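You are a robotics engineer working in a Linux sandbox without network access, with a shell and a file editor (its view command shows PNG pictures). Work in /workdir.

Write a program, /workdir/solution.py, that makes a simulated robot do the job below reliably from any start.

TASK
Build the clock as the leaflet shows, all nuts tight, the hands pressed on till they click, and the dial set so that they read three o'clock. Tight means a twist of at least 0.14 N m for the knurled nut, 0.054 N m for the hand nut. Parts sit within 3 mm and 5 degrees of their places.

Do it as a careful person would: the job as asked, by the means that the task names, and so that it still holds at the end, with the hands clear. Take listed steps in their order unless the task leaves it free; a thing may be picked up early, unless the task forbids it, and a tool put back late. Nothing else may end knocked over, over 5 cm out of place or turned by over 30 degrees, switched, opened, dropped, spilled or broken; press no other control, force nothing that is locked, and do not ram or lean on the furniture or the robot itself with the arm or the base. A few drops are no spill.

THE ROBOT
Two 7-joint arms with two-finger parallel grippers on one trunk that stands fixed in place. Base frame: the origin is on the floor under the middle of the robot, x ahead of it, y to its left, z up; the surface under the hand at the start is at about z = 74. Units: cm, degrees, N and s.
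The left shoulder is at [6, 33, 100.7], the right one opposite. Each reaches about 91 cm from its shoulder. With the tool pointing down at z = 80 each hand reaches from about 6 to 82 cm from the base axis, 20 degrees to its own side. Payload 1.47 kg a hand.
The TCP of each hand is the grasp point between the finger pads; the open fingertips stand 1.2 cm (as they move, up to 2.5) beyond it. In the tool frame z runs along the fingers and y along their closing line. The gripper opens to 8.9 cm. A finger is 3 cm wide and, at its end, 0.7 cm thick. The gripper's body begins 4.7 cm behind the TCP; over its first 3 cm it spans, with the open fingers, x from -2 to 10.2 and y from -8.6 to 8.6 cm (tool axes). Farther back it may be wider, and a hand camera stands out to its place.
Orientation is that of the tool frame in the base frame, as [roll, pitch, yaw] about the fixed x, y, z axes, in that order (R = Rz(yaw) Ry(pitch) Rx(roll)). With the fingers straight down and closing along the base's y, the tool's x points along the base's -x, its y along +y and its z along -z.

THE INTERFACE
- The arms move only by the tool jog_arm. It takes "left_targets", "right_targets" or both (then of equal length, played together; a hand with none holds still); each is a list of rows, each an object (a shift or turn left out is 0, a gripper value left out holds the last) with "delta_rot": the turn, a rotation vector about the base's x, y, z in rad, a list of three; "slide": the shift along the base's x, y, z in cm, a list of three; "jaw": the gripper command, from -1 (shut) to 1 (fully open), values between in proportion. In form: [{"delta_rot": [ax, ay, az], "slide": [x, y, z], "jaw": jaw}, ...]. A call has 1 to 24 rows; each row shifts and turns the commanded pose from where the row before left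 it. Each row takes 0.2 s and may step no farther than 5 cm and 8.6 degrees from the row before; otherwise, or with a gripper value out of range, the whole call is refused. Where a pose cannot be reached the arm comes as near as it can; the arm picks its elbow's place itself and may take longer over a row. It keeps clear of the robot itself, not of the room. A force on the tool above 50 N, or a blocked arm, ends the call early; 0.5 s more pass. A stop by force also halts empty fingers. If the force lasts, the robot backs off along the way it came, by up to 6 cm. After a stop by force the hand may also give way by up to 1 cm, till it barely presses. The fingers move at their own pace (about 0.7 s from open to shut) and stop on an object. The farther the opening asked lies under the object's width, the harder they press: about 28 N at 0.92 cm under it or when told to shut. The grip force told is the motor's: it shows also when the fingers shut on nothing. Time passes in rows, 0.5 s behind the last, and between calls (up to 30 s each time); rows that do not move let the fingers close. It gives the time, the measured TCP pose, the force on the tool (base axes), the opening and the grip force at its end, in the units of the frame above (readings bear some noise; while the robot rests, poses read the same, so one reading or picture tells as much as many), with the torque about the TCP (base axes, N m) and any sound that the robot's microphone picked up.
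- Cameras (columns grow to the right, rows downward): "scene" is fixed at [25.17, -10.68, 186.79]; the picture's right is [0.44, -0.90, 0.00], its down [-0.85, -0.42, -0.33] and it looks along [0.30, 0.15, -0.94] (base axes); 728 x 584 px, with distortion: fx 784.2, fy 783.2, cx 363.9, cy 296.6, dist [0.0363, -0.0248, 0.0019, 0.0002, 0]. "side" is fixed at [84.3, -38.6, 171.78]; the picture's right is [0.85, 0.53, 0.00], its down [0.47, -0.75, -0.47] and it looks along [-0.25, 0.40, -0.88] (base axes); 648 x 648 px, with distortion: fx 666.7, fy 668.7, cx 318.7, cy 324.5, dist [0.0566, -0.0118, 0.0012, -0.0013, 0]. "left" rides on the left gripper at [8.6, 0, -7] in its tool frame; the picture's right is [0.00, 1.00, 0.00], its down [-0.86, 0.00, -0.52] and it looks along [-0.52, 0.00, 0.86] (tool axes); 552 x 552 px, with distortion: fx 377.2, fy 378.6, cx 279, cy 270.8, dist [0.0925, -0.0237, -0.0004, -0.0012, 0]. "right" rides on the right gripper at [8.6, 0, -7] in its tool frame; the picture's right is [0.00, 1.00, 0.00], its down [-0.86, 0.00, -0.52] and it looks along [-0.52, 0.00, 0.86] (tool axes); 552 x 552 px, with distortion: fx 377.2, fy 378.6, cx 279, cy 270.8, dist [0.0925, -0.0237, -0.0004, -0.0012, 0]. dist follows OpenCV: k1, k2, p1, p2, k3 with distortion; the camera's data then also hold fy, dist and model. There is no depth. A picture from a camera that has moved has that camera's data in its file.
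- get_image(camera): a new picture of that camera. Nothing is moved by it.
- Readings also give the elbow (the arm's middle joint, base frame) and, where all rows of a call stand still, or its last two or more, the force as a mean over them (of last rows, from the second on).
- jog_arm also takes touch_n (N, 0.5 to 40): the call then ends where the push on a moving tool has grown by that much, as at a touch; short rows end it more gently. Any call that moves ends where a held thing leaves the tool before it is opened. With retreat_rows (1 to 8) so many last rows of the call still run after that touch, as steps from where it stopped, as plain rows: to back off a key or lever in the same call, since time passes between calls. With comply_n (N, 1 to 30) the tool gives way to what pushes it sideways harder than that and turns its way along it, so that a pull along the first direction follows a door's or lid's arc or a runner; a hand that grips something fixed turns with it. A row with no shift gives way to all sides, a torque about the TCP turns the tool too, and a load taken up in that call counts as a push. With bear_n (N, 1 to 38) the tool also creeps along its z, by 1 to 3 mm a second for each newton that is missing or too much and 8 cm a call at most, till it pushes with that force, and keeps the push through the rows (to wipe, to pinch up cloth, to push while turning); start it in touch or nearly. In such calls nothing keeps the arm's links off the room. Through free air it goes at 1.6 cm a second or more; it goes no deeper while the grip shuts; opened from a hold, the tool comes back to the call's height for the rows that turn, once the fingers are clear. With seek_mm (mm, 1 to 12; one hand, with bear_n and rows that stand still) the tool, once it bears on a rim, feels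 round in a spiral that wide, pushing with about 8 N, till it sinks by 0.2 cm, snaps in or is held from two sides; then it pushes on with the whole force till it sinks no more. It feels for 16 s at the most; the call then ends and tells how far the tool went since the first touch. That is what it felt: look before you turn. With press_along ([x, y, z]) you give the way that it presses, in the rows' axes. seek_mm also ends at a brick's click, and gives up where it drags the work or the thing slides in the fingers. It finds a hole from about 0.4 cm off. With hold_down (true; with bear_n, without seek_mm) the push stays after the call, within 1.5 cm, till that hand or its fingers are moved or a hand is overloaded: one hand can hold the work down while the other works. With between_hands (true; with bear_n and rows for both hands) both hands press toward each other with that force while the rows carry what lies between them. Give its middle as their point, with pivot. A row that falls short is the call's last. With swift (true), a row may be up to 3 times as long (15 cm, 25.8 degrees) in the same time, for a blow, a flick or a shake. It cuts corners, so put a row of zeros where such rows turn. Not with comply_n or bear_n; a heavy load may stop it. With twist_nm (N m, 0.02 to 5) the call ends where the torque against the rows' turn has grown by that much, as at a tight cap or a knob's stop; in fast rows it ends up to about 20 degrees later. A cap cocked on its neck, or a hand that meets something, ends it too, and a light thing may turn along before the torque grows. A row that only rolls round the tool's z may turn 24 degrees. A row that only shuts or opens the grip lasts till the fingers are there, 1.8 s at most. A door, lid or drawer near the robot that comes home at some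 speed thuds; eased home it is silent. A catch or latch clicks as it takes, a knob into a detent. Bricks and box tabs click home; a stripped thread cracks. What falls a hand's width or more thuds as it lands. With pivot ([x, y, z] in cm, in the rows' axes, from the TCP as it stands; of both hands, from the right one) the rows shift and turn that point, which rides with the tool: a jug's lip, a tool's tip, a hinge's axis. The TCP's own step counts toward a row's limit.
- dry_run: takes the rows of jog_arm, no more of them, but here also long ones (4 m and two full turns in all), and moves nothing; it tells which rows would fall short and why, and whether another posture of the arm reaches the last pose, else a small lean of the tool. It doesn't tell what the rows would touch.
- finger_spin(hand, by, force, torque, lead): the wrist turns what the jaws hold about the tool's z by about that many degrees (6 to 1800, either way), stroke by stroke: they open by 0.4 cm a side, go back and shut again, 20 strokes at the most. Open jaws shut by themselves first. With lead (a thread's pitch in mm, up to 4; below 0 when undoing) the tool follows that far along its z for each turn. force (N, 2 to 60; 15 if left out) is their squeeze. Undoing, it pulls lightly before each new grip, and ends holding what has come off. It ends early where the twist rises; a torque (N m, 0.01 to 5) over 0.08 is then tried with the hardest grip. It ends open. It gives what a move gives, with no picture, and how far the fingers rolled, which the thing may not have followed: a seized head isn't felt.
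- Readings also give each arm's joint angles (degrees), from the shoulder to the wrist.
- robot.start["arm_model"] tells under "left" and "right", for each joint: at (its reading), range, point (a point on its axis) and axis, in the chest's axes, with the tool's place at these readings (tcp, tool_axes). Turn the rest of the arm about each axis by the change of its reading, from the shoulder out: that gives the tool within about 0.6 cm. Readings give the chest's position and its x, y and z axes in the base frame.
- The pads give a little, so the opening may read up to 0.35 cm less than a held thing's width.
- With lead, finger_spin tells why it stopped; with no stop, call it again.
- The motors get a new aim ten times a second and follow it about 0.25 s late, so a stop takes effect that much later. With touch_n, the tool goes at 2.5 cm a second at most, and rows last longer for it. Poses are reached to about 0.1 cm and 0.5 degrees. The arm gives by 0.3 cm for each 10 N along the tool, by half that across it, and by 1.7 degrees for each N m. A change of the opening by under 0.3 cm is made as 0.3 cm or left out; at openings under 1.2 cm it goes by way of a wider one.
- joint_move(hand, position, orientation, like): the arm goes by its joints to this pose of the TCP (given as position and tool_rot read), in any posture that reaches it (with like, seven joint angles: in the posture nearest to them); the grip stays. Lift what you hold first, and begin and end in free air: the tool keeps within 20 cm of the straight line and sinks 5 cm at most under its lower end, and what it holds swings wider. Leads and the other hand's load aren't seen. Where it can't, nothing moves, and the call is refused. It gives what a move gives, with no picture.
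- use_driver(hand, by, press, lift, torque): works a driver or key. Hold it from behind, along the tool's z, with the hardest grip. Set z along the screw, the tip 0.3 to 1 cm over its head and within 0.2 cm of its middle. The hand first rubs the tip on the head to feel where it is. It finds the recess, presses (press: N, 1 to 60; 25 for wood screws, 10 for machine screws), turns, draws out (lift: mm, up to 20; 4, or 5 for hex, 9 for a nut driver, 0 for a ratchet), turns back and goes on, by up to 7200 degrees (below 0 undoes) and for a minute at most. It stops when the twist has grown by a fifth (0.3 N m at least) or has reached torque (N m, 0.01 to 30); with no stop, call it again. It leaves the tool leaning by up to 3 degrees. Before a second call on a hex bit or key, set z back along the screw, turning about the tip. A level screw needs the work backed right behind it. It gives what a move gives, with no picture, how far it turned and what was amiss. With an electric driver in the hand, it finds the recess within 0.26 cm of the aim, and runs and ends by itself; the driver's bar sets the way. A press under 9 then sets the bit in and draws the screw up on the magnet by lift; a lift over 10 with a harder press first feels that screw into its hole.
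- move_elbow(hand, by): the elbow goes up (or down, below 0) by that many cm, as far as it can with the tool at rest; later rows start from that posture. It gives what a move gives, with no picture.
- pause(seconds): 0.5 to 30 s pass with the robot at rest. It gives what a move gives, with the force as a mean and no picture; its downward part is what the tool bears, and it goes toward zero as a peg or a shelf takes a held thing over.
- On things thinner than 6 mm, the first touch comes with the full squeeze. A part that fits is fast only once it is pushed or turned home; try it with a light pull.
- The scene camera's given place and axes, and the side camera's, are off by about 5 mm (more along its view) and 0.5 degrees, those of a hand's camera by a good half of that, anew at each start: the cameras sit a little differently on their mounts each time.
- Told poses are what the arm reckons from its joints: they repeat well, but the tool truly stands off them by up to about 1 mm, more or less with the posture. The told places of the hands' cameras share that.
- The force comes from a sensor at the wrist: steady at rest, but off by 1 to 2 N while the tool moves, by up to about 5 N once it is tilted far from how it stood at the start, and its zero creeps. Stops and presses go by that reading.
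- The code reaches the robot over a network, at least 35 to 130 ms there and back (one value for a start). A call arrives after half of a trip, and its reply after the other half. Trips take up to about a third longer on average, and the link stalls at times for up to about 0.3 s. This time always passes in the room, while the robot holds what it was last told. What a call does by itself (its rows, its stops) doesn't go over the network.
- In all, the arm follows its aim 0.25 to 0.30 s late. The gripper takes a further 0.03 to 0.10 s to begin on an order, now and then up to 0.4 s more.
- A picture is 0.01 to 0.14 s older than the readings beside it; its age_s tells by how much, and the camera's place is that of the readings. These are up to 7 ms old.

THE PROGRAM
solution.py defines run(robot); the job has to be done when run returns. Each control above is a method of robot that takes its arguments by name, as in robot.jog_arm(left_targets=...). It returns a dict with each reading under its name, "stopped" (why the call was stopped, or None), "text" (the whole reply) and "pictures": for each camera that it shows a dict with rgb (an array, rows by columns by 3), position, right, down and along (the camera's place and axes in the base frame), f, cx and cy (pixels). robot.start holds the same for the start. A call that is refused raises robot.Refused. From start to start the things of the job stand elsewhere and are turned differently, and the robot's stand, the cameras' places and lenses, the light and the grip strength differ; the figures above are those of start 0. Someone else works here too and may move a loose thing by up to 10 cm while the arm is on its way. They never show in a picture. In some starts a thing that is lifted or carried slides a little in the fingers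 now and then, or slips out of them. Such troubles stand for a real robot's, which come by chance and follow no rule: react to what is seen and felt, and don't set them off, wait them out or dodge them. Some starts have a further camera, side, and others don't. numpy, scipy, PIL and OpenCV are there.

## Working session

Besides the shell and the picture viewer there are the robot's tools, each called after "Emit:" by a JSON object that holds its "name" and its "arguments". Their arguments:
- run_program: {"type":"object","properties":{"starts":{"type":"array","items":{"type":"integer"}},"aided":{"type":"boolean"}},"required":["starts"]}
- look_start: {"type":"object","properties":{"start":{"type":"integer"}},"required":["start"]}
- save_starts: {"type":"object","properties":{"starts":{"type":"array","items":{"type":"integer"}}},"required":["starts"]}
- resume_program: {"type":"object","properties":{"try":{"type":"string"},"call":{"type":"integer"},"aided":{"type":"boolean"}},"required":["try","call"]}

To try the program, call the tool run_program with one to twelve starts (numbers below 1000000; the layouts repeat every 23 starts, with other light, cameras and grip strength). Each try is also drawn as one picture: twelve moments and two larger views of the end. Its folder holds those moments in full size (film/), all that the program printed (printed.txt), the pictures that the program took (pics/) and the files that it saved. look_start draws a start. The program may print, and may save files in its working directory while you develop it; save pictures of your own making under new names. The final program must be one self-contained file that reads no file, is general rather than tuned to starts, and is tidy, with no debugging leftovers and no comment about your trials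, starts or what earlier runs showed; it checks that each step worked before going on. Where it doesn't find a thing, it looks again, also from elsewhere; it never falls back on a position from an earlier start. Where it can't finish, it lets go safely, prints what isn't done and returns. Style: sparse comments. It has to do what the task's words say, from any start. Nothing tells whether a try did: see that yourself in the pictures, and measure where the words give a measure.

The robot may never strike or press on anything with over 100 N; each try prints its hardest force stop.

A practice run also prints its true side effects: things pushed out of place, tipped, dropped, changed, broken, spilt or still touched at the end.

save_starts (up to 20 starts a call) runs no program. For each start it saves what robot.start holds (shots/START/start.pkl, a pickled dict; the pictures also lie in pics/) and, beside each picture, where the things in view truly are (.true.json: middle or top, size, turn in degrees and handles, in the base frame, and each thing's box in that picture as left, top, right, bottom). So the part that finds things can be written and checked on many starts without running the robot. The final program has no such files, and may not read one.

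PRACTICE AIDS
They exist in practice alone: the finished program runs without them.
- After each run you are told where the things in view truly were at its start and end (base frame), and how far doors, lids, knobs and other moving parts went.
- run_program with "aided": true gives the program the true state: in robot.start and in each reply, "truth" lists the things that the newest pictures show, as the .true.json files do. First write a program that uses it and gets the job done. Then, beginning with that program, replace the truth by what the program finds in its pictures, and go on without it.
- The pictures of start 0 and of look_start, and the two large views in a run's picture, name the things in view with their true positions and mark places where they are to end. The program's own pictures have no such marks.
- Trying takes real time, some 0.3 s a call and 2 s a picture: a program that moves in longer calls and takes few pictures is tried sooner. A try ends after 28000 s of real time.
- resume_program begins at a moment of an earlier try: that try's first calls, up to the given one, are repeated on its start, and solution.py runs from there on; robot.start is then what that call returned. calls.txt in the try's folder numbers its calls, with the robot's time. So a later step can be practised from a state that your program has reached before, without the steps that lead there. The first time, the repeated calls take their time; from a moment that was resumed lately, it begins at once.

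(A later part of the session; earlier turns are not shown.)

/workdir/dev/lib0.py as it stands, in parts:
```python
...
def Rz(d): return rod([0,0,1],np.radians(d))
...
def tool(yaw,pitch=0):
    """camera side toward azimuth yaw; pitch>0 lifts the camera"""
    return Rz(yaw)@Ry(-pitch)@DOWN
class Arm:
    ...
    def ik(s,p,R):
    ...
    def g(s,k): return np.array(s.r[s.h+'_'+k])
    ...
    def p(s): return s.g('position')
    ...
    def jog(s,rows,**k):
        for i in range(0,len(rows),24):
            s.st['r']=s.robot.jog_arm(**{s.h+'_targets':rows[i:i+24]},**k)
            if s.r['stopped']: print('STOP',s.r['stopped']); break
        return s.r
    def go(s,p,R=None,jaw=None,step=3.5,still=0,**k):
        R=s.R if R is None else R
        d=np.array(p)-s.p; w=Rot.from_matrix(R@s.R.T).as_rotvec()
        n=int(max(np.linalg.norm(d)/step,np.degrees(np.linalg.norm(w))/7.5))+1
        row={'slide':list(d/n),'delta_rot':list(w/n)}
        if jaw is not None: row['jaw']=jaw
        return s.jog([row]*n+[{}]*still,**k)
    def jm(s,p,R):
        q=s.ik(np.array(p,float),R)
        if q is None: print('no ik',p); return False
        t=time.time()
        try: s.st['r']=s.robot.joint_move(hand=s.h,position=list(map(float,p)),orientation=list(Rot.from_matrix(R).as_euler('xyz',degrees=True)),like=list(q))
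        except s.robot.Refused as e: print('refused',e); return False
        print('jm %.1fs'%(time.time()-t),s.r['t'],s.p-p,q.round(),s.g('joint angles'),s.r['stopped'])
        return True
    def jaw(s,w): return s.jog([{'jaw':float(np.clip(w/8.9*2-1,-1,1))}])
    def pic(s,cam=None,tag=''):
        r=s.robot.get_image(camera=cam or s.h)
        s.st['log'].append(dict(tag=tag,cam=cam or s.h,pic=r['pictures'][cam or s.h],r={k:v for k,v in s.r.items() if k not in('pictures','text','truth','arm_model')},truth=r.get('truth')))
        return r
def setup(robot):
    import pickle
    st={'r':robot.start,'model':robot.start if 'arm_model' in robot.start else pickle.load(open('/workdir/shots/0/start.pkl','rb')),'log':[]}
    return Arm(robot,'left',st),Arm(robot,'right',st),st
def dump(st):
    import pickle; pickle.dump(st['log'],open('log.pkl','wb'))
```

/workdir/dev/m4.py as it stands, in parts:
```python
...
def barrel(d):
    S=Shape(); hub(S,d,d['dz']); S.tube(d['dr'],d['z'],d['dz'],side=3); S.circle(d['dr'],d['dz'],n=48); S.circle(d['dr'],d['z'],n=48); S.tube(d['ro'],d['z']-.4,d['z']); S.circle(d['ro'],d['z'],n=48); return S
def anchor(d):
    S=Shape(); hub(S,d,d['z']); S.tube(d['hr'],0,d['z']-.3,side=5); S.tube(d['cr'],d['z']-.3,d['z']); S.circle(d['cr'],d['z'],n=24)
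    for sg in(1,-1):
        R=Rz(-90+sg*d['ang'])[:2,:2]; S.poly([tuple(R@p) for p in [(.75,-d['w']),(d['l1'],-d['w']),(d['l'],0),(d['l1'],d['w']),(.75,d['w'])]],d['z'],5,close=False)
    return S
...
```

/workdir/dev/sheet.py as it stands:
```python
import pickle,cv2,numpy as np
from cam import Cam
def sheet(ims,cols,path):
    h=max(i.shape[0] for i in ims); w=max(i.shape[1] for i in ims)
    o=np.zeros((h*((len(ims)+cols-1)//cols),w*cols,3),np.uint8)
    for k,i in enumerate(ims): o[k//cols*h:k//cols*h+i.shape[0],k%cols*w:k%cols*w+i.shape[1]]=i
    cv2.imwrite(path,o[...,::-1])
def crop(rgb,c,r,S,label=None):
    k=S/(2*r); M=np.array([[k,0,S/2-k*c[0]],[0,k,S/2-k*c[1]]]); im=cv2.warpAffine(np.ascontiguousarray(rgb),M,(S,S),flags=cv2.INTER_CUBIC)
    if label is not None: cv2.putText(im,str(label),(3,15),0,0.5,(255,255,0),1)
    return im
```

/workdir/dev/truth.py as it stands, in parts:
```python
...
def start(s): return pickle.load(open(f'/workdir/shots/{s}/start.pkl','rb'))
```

View /workdir/view/a.png

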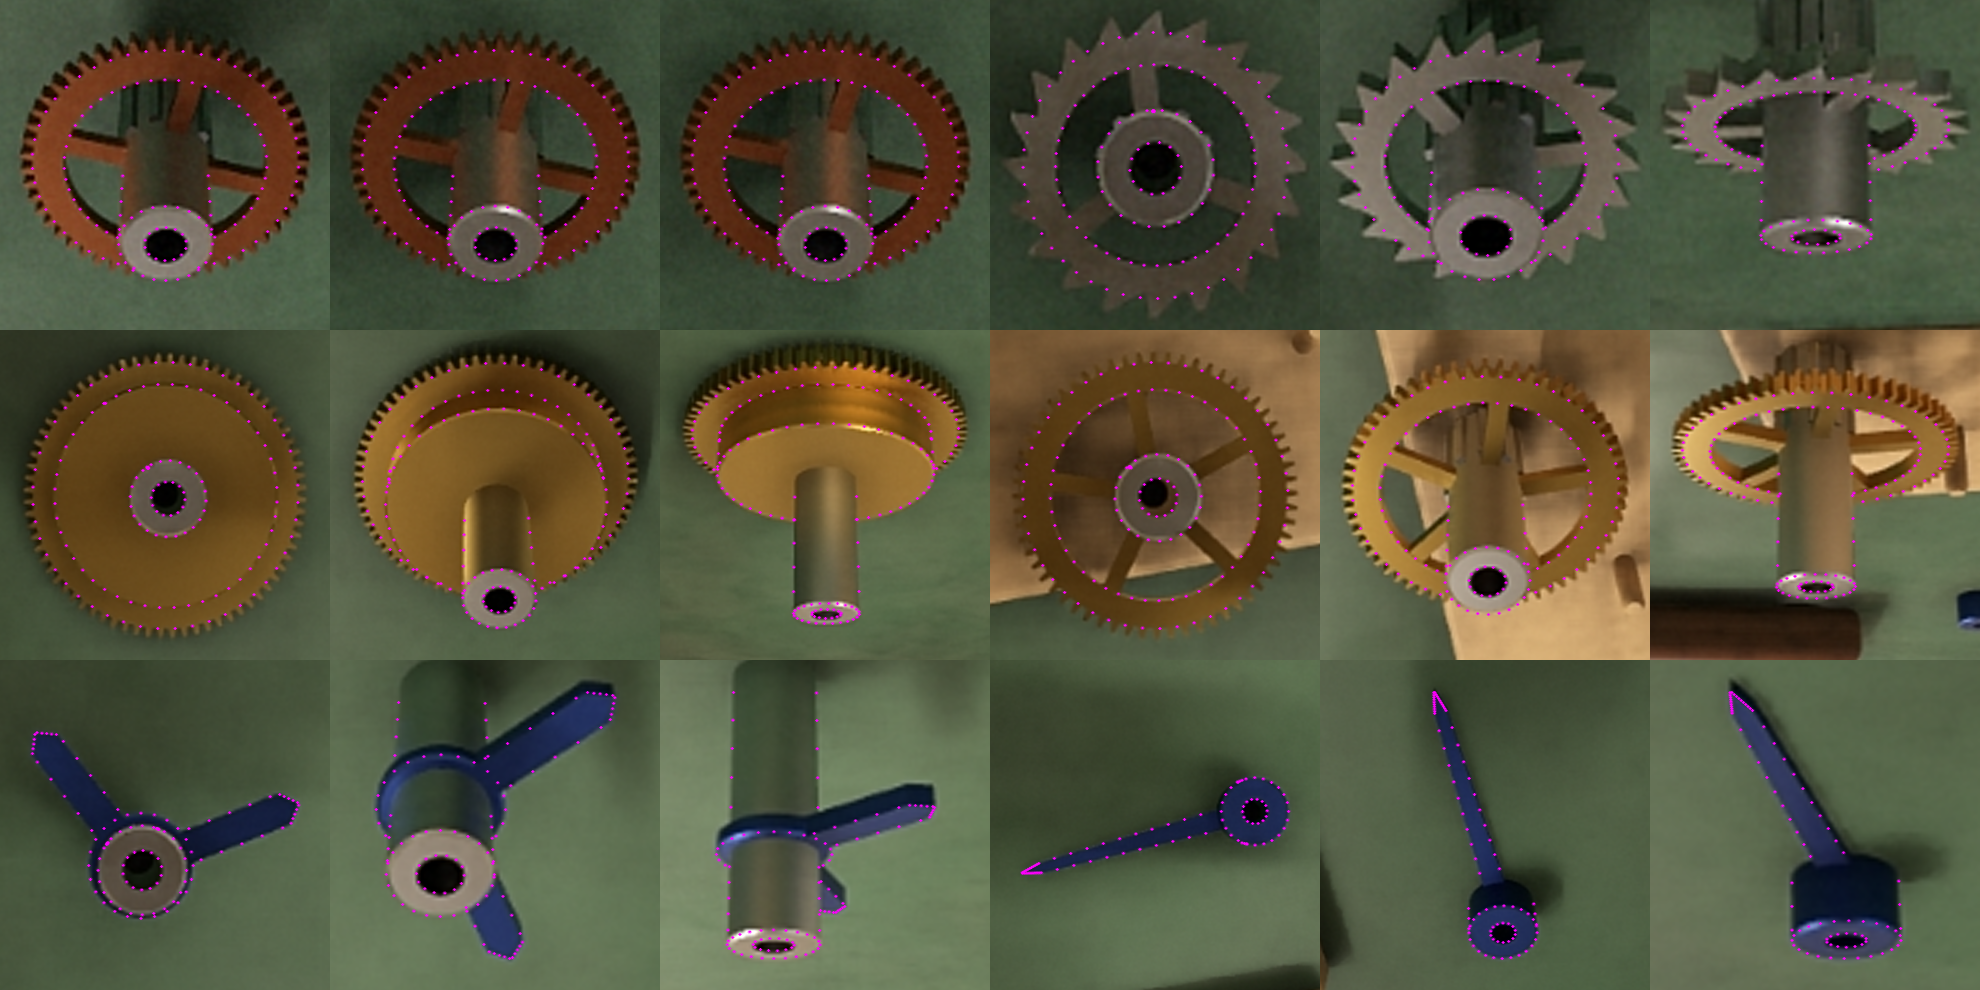

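```bash
cd /workdir
cat > dev/x1.py <<'E'
from lib0 import *
def tip(w): return np.sqrt(5.5**2-(w/2-.9)**2)-3
def brief(a,tag):
    r=a.r; extra=[l for l in r['text'].split('\n') if not l.startswith(('t:','left_','right_','chest','left joints','right joints'))]
    print(tag,'t',r['t'],a.p,'F',a.g('force'),'M',a.g('moment'),'w',a.g('opening'),a.g('grasp_force'),r['stopped'],extra)
def tr(a,name):
    T=a.pic(tag='t:'+name).get('truth') or []
    for t in T:
        if t['name']==name: print('   truth',t['name'],t['centre'],t['yaw'],t['tilt'],t['foot_top_z'])
OFF={'left':np.array([.05,.1,0]),'right':np.array([-.12,-.08,0])}
def PL(a,x,y,z): return np.array([40.81,-4.09,74])+OFF[a.h]+Rz(-95)@[x,y,z]
def pick(a,P,yaw,w,wopen,pitch=0):
    R=tool(yaw,pitch); p=np.array(P)-R[:,2]*tip(w)
    a.jm([*(p-R[:,2]*3)[:2],92],R); a.go(p-R[:,2]*3,R,jaw=wopen/4.45-1); a.go(p,R,step=1); brief(a,'at')
    a.jaw(0); brief(a,'shut'); a.go(p+[0,0,3],R,step=1); brief(a,'lift'); a.go([*p[:2],92],R); a.pic(tag='held')
def insert(a,P,yaw,w,depth,seek=True,force=6,tol=.15):
    R=tool(yaw); p=np.array(P)+[0,0,tip(w)]
    a.jm([*p[:2],max(93,p[2]+depth+1)],R); a.go(p+[0,0,depth+.5],R); a.pic(tag='over'); a.go(p+[0,0,depth+.5],R,still=2); brief(a,'over')
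    a.go(p-[0,0,.3],R,step=.4,touch_n=3); brief(a,'touch rest %.2f'%(a.p[2]-p[2]))
    if a.p[2]-p[2]>tol and seek:
        a.jog([{}]*3,bear_n=force,seek_mm=4); brief(a,'seek rest %s'%(a.p-p))
        if a.p[2]-p[2]>tol: a.go([*a.p[:2],p[2]-.3],R,step=.4,touch_n=4); brief(a,'touch2 rest %.2f'%(a.p[2]-p[2]))
    a.pic(tag='in'); return p
def leave(a,w,name):
    a.jaw(w); brief(a,'open'); a.go(a.p+[0,0,3],step=1); a.go([*a.p[:2],94]); tr(a,name)
def park(a): a.jm([38,a.sg*48,102],tool(0))
E
cat > solution.py <<'E'
import sys; sys.path.insert(0,'/workdir/dev')
from x1 import *
def run(robot):
    L,R,st=setup(robot)
    try:
        park(R)
        pick(L,[69.39,35.05,76.6],60,1.2,3.5); insert(L,PL(L,-3.53,-1.5,2.36+2.6),-5,1.2,4.2); leave(L,2.2,'spring barrel')
        pick(L,[47.42,24.8,77.6],0,1.2,3.5); insert(L,PL(L,0,-1.5,2.36+2.6),-5,1.2,9.2); leave(L,2.2,'centre wheel')
        park(L)
        pick(R,[55.63,-9.3,77.0],0,1.2,3.5); insert(R,PL(R,2.21,-3.52,2.36+3.0),-50,1.2,4.2); leave(R,2.2,'copper wheel')
        pick(R,[59.78,-1.8,77.15],0,1.2,3.5); insert(R,PL(R,4.73,-2.42,2.36+3.15),-5,1.2,4.2); leave(R,2.2,'escape wheel')
        park(R)
        pick(L,[67.84,7.2,77.15],74.8,1.2,3.5); insert(L,PL(L,4.73,.51,2.36+3.15),-95,1.2,4.2); leave(L,2.2,'clock anchor')
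        park(L)
        pick(R,[55.0,-49.86,74.1],-18.4,5.4,7.5); insert(R,PL(R,0,-1.5,6.76+.1),-95,5.4,4.8); leave(R,6.6,'front plate')
        pick(R,[49.77,-38.78,74.25],0,2.1,4); p=insert(R,PL(R,7.86,-1.5,7.07+.25),-5,2.1,1.3,seek=False)
        st['r']=robot.finger_spin(hand='right',by=720,lead=1.0,torque=0.2); brief(R,'spin'); print(R.r['text']); tr(R,'knurled nut')
    finally: dump(st)
E
```

```text
(no output)
```

Emit:
{"name": "run_program", "arguments": {"starts": [20], "aided": true}}

```text
start 20: the program ran to its end; ended at 232 s after 131 calls; force stops 0; side effects: none; picture: runs/006_start20/film.png
truly, at the start (base frame, cm): clock plinth middle [40.8, -4.1, 79.7], turned -95.0 degrees; spring barrel middle [69.3, 35.0, 76.1], turned 87.0 degrees; centre wheel middle [47.4, 24.7, 77.1], turned -133.0 degrees; copper wheel middle [55.8, -9.2, 76.1], turned -15.0 degrees; escape wheel middle [59.9, -1.7, 76.1], turned -112.0 degrees; clock anchor middle [68.2, 7.0, 76.1], turned 75.0 degrees; front plate middle [55.1, -49.8, 74.8], turned -18.0 degrees; chapter ring middle [63.2, -20.6, 75.5], turned -96.0 degrees; clock bell middle [85.8, 31.7, 74.9], turned 71.0 degrees; knurled nut middle [68.3, 13.5, 74.6], turned -45.0 degrees; knurled nut middle [49.9, -38.7, 74.6], turned 63.0 degrees; hour hand middle [54.6, 8.0, 74.5], turned 30.0 degrees; minute hand middle [65.9, 24.8, 74.5], turned 15.0 degrees; hand nut middle [54.7, -38.1, 74.5], turned -5.0 degrees; knurled nut middle [37.2, -19.7, 74.6], turned 112.0 degrees; plate rest middle [50.1, -28.5, 74.7], turned -90.0 degrees
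truly, at the end (base frame, cm): clock plinth middle [40.4, -3.8, 79.7], turned -94.0 degrees; spring barrel middle [39.2, -0.1, 78.6], turned 25.0 degrees; centre wheel middle [45.2, -7.0, 78.2], turned -88.0 degrees; copper wheel middle [36.8, -5.7, 78.6], turned -51.0 degrees; escape wheel middle [37.8, -8.3, 78.6], turned -109.0 degrees; clock anchor middle [40.2, -8.5, 78.6], turned -95.0 degrees; front plate middle [39.0, -3.7, 81.6], turned -94.0 degrees; chapter ring middle [63.2, -20.6, 75.5], turned -96.0 degrees; clock bell middle [85.8, 31.7, 74.9], turned 71.0 degrees; knurled nut middle [68.3, 13.5, 74.6], turned -45.0 degrees; knurled nut middle [36.2, -17.5, 74.6], turned -46.0 degrees; hour hand middle [54.6, 8.0, 74.5], turned 30.0 degrees; minute hand middle [65.9, 24.8, 74.5], turned 15.0 degrees; hand nut middle [54.7, -38.1, 74.5], turned -5.0 degrees; knurled nut middle [37.2, -19.7, 74.6], turned 112.0 degrees; plate rest middle [50.1, -28.5, 74.7], turned -90.0 degrees
 F [ 0.  -0.3  0. ] M [0.03 0.   0.  ] w 6.59 0.0 None []
   truth front plate [39.0, -3.7, 81.6] -94.0 0 [80.8, 82.5]
jm 3.8s 200.7 [-0.01 -0.02 -0.02] [ -8.  -2.   0. 128.   0.  55.  -8.] [ -4.2  -2.1  -3.4 127.5   0.2  54.7  -7.7] None
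at t 203.6 [ 49.75 -38.72  76.78] F [ 0.  -0.3 -0.2] M [0.05 0.   0.  ] w 4.0 0.1 None []
shut t 204.6 [ 49.73 -38.74  76.78] F [-0.1 -0.4 -0.1] M [0.06 0.   0.  ] w 2.16 27.7 None []
lift t 205.8 [ 49.82 -38.83  79.75] F [-0.1 -0.1 -0.3] M [0.02 0.   0.  ] w 2.16 28.0 None []
jm 3.7s 209.3 [-0.03  0.01  0.04] [ 33. -13.   0. 137.   0.  56.  38.] [ 32.  -13.1   1.  137.1   0.3  56.   37.6] None
over t 211.9 [ 38.54 -11.87  85.61] F [-0.1 -0.3 -0.4] M [ 0.03 -0.01  0.  ] w 2.16 27.6 None []
STOP stopped in row 4 (right hand): the force on the tool changed by as much as was asked; the commanded pose now lies on the row's line, as far along as the tool got
touch rest 1.35 t 213.2 [ 38.5  -11.89  85.17] F [-0.3 -0.4  0.2] M [0.02 0.01 0.  ] w 2.16 27.9 stopped in row 4 (right hand): the force on the tool changed by as much as was asked; the commanded pose now lies on the row's line, as far along as the tool got ["stopped in row 4 (right hand): the force on the tool changed by as much as was asked; the commanded pose now lies on the row's line, as far along as the tool got"]
spin t 232.2 [ 38.45 -11.9   84.88] F [ 0.  -0.3 -0.3] M [0.04 0.   0.  ] w 0.0 22.8 the grip shut on nothing ['fingers rolled: 120.0', 'strokes: 2', 'stopped: the grip shut on nothing']
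t: 232.2
left_position: [38.1, 47.97, 101.97]
left_tool_rot: [-179.9, -0.1, 0.0]
left_force: [0.2, -0.3, 0.3]
left_mean force: [0.21, -0.24, 0.2]
left_moment: [0.04, 0.03, -0.01]
left_opening: 2.16
left_grasp_force: 0.2
left_joint angles: [-25.8, -24.2, 0.6, 131.8, 0.3, 72.3, -25.2]
left_elbow: [-0.51, 29.79, 129.59]
right_position: [38.45, -11.9, 84.88]
right_tool_rot: [179.9, 0.1, 55.1]
right_force: [0.0, -0.3, -0.3]
right_mean force: [-0.06, -0.22, -0.17]
right_moment: [0.04, 0.0, 0.0]
right_opening: 0.0
right_grasp_force: 22.8
right_joint angles: [30.9, -4.8, 2.2, 143.8, 0.1, 41.0, -22.0]
right_elbow: [8.28, -31.39, 130.29]
chest position: [0.0, 0.01, 100.7]
chest axes: [[1.0, 0.0, 0.0], [0.0, 1.0, 0.0], [0.0, 0.0, 1.0]]
fingers rolled: 120.0
strokes: 2
stopped: the grip shut on nothing
   truth knurled nut [68.3, 13.5, 74.6] -45.0 0 [74.0, 75.2]
   truth knurled nut [36.2, -17.5, 74.6] -46.0 0 [74.0, 75.2]
   truth knurled nut [37.2, -19.7, 74.6] 112.0 0 [74.0, 75.2]
```

```bash
cd /workdir; grep -v '^jm' $(ls -d runs/* | tail -1)/printed.txt | grep -v '^at\|^lift\|^STOP\|^over\|^left_\|^chest' | cut -c1-330
```

```text
shut t 12.3 [69.38 34.99 79.04] F [-0.3  0.   0.3] M [ 0.03 -0.03  0.  ] w 1.22 27.8 None []
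touch rest 2.33 t 23.8 [39.63 -0.36 83.78] F [ 0.4 -1.5 -1.5] M [ 0.03 -0.07  0.  ] w 1.22 27.9 stopped in row 8 (left hand): the force on the tool changed by as much as was asked; the commanded pose now lies on the row's line, as far along as the tool got ["stopped in row 8 (left hand): the force on the tool changed by as much 
seek rest [-0.57  0.3   0.93] t 42.1 [39.1  -0.04 82.38] F [-2.3  0.3  6. ] M [-0.46 -0.13 -0.14] w 1.19 28.3 None ['the left tool went since the first touch: [-0.55, 0.31, -0.03]']
touch2 rest 0.93 t 43.1 [39.1  -0.04 82.38] F [ 0.3 -3.2  0. ] M [-0.07 -0.04  0.  ] w 1.19 27.6 stopped in row 2 (left hand): the force on the tool changed by as much as was asked; the commanded pose now lies on the row's line, as far along as the tool got ["stopped in row 2 (left hand): the force on the tool changed by as much
open t 44.3 [39.2   0.37 82.41] F [-0.8  5.5  4.7] M [-0.32 -0.06 -0.03] w 2.05 0.1 None []
   truth spring barrel [39.2, -0.1, 78.6] 25.0 0 [76.5, 80.7]
shut t 54.0 [47.37 24.84 80.13] F [-0.1  0.   0.3] M [-0.01  0.    0.  ] w 1.15 27.7 None []
touch rest 9.15 t 61.8 [39.43 -3.86 90.6 ] F [ 0.4 -0.3  0.2] M [0.04 0.02 0.01] w 1.15 28.0 stopped in row 4 (left hand): the force on the tool changed by as much as was asked; the commanded pose now lies on the row's line, as far along as the tool got ["stopped in row 4 (left hand): the force on the tool changed by as much as 
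seek rest [0.54 0.11 7.53] t 68.2 [39.91 -3.75 88.98] F [0.  0.2 0.5] M [0.02 0.01 0.01] w 1.15 27.6 stopped in row 3 (left hand): it sank and bears again, or is held from two sides; the commanded pose is now the measured one ['the left tool went since the first touch: [0.47, 0.13, -1.61]', 'stopped in row 3 (left hand): it sank
touch2 rest 7.51 t 69.2 [39.92 -3.77 88.96] F [0.  0.1 0.1] M [-0.01 -0.01  0.  ] w 1.15 27.8 stopped in row 3 (left hand): the force on the tool changed by as much as was asked; the commanded pose now lies on the row's line, as far along as the tool got ["stopped in row 3 (left hand): the force on the tool changed by as much as
open t 70.4 [39.92 -3.77 88.96] F [0.  0.  0.3] M [0. 0. 0.] w 2.16 0.0 None []
   truth centre wheel [45.2, -6.9, 78.2] -88.0 124 [74.6, 81.8]
shut t 82.9 [55.62 -9.24 79.53] F [0.1 0.  0.2] M [-0.02  0.02  0.01] w 1.22 28.3 None []
touch rest 4.24 t 91.2 [37.   -6.11 86.09] F [-0.1 -0.4  0.3] M [0.01 0.03 0.01] w 1.22 28.1 stopped in row 3 (right hand): the force on the tool changed by as much as was asked; the commanded pose now lies on the row's line, as far along as the tool got ["stopped in row 3 (right hand): the force on the tool changed by as much a
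seek rest [-0.09  0.32  2.99] t 97.4 [36.9  -5.74 84.84] F [ 0.3 -0.1  0.9] M [0.03 0.02 0.01] w 1.15 27.6 stopped in row 3 (right hand): it sank and bears again, or is held from two sides; the commanded pose is now the measured one ['the right tool went since the first touch: [-0.11, 0.28, -1.26]', 'stopped in row 3 (right hand
touch2 rest 2.88 t 98.4 [36.88 -5.7  84.73] F [ 0.4  0.8 -1.4] M [0.07 0.   0.01] w 1.15 28.0 stopped in row 2 (right hand): the force on the tool changed by as much as was asked; the commanded pose now lies on the row's line, as far along as the tool got ["stopped in row 2 (right hand): the force on the tool changed by as much 
open t 99.5 [36.91 -5.71 84.86] F [ 0.1 -0.1  0. ] M [0.02 0.02 0.01] w 2.16 0.0 None []
   truth copper wheel [36.8, -5.7, 78.6] -46.0 0 [76.5, 80.7]
shut t 108.8 [59.77 -1.84 79.68] F [ 0.1 -0.2  0. ] M [0.03 0.05 0.01] w 1.22 27.7 None []
touch rest 4.24 t 117.0 [37.85 -8.67 86.24] F [ 0.4 -0.2  0.2] M [0.01 0.03 0.01] w 1.22 27.6 stopped in row 3 (right hand): the force on the tool changed by as much as was asked; the commanded pose now lies on the row's line, as far along as the tool got ["stopped in row 3 (right hand): the force on the tool changed by as much 
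seek rest [-0.32  0.35  0.15] t 125.1 [37.55 -8.32 82.15] F [-0.1 -0.4  0.8] M [0.02 0.06 0.  ] w 1.22 27.8 stopped in row 3 (right hand): it sank and bears again, or is held from two sides; the commanded pose is now the measured one ['the right tool went since the first touch: [-0.34, 0.31, -4.09]', 'stopped in row 3 (right han
open t 126.3 [37.65 -8.31 82.2 ] F [ 2.4 -1.5  1.4] M [ 0.07 -0.02 -0.05] w 2.16 0.1 None []
   truth escape wheel [37.7, -8.3, 78.6] -118.0 0 [76.5, 80.7]
shut t 140.1 [67.82  7.09 79.7 ] F [-0.4  0.4  2.4] M [-0.02  0.04  0.  ] w 1.15 28.6 None []
touch rest 4.27 t 150.1 [40.98 -8.74 86.27] F [-0.2  0.2  0.3] M [-0.01 -0.01  0.  ] w 1.15 27.5 stopped in row 3 (left hand): the force on the tool changed by as much as was asked; the commanded pose now lies on the row's line, as far along as the tool got ["stopped in row 3 (left hand): the force on the tool changed by as much
seek rest [-0.32  0.32  0.16] t 158.0 [40.64 -8.43 82.16] F [ 0.3 -0.1  0.7] M [-0.02  0.06  0.01] w 1.15 28.2 stopped in row 3 (left hand): it sank and bears again, or is held from two sides; the commanded pose is now the measured one ['the left tool went since the first touch: [-0.35, 0.34, -4.11]', 'stopped in row 3 (left han
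touch2 rest 0.16 t 159.1 [40.66 -8.43 82.16] F [-0.1  0.1  0.4] M [ 0.   -0.03  0.  ] w 1.15 28.2 stopped in row 2 (left hand): the force on the tool changed by as much as was asked; the commanded pose now lies on the row's line, as far along as the tool got ["stopped in row 2 (left hand): the force on the tool changed by as muc
open t 160.2 [40.75 -8.41 82.19] F [ 2.4 -0.1  0.7] M [0.03 0.01 0.  ] w 2.12 0.1 None []
   truth clock anchor [40.2, -8.5, 78.6] -95.0 0 [76.5, 80.7]
shut t 173.7 [ 55.05 -49.8   76.24] F [-0.8  0.9  0. ] M [ 0.05 -0.02 -0.03] w 5.4 28.1 None []
touch rest 4.68 t 184.0 [39.25 -4.01 87.74] F [-0.3 -0.8 -1.9] M [0.06 0.   0.01] w 5.4 28.2 stopped in row 4 (right hand): the force on the tool changed by as much as was asked; the commanded pose now lies on the row's line, as far along as the tool got ["stopped in row 4 (right hand): the force on the tool changed by as much a
seek rest [-0.19  0.48 -0.01] t 193.2 [39.01 -3.56 83.05] F [ 0.  -0.5 -2.5] M [0.12 0.   0.  ] w 5.4 27.8 stopped in row 3 (right hand): it sank and bears again, or is held from two sides; the commanded pose is now the measured one ['the right tool went since the first touch: [-0.25, 0.44, -4.7]', 'stopped in row 3 (right hand)
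open t 194.3 [39.03 -3.55 83.06] F [ 0.  -0.3  0. ] M [0.03 0.   0.  ] w 6.59 0.0 None []
   truth front plate [39.0, -3.7, 81.6] -94.0 0 [80.8, 82.5]
shut t 204.6 [ 49.73 -38.74  76.78] F [-0.1 -0.4 -0.1] M [0.06 0.   0.  ] w 2.16 27.7 None []
touch rest 1.35 t 213.2 [ 38.5  -11.89  85.17] F [-0.3 -0.4  0.2] M [0.02 0.01 0.  ] w 2.16 27.9 stopped in row 4 (right hand): the force on the tool changed by as much as was asked; the commanded pose now lies on the row's line, as far along as the tool got ["stopped in row 4 (right hand): the force on the tool changed by as mu
spin t 232.2 [ 38.45 -11.9   84.88] F [ 0.  -0.3 -0.3] M [0.04 0.   0.  ] w 0.0 22.8 the grip shut on nothing ['fingers rolled: 120.0', 'strokes: 2', 'stopped: the grip shut on nothing']
t: 232.2
right_position: [38.45, -11.9, 84.88]
right_tool_rot: [179.9, 0.1, 55.1]
right_force: [0.0, -0.3, -0.3]
right_mean force: [-0.06, -0.22, -0.17]
right_moment: [0.04, 0.0, 0.0]
right_opening: 0.0
right_grasp_force: 22.8
right_joint angles: [30.9, -4.8, 2.2, 143.8, 0.1, 41.0, -22.0]
right_elbow: [8.28, -31.39, 130.29]
fingers rolled: 120.0
strokes: 2
stopped: the grip shut on nothing
   truth knurled nut [68.3, 13.5, 74.6] -45.0 0 [74.0, 75.2]
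   truth knurled nut [36.2, -17.5, 74.6] -46.0 0 [74.0, 75.2]
   truth knurled nut [37.2, -19.7, 74.6] 112.0 0 [74.0, 75.2]
```

```bash
cd /workdir
cat > solution.py <<'E'
import sys; sys.path.insert(0,'/workdir/dev')
from lib0 import *
def run(robot):
    t0=time.time()
    L,R,st=setup(robot); T=robot.start['truth']
    Rs=tool(0,31); off=Rs@[8.6,0,-7]
    R.jm(np.array([42,-48,110])-off,Rs); L.jm(np.array([42,10,110])-off,Rs)
    for d in (None,[0,19,0],[0,19,0],[28,0,0],[0,-19,0],[0,-19,0]):
        if d:
            n=int(np.linalg.norm(d)/4.9)+1; rows=[{'slide':list(np.array(d)/n)}]*n
            st['r']=robot.jog_arm(left_targets=rows,right_targets=rows)
        L.pic(tag='survey'); R.pic(tag='survey')
    print('survey',time.time()-t0,st['r']['t'])
    def view(a,P,yaw,pitch,dist,tag):
        Rt=tool(yaw,pitch); d=Rt@np.array([-0.56,0,0.83]); p=np.array(P)-d*dist-Rt@[8.6,0,-7]
        hi=p.copy(); hi[2]=max(p[2],93)
        if a.ik(p,Rt) is None or a.ik(hi,Rt) is None: return False
        if a.p[2]<92: a.go([*a.p[:2],93],step=4.8)
        if not a.jm(hi,Rt): return False
        if p[2]<93: a.go(p,Rt)
        a.pic(tag=tag); return True
    pl=[t for t in T if t['name']=='clock plinth'][0]['centre']
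    for a,sg in ((L,1),(R,-1)):
        az=np.degrees(np.arctan2(pl[1]-33*sg,pl[0]-6))
        for yaw in (-160,-80,40,160): view(a,[pl[0],pl[1],78],az+yaw,0,24,'cal') or view(a,[pl[0],pl[1],78],az+yaw/4,20,24,'cal')
        a.jaw(2); a.pic(tag='cal2'); a.jaw(8.9)
        for t in T:
            c=t['centre']
            if c[1]*sg>0 and t['name'] not in('clock plinth','wheel board','plate rest','ring rest','chapter ring') and (t['tilt']>0 or t['name'] in('clock bell','hour hand') or t['foot_top_z'][0]>74.5):
                az=np.degrees(np.arctan2(c[1]-33*sg,c[0]-6)); dist=23 if t['size'][0]>10 else 19
                view(a,c,az,33,dist,t['name']) or view(a,c,az,50,dist,t['name'])
                view(a,c,az+sg*110,0,dist,t['name']) or view(a,c,az+sg*170,-20,dist+2,t['name']) or view(a,c,az-sg*20,50,dist+3,t['name'])
        a.go([*a.p[:2],max(a.p[2],95)],step=4.8)
        if sg==1: a.jm([38,48,102],tool(0))
    print('all',time.time()-t0,st['r']['t'],time.ctime(t0),time.ctime())
    dump(st)
E
```

```text
(no output)
```

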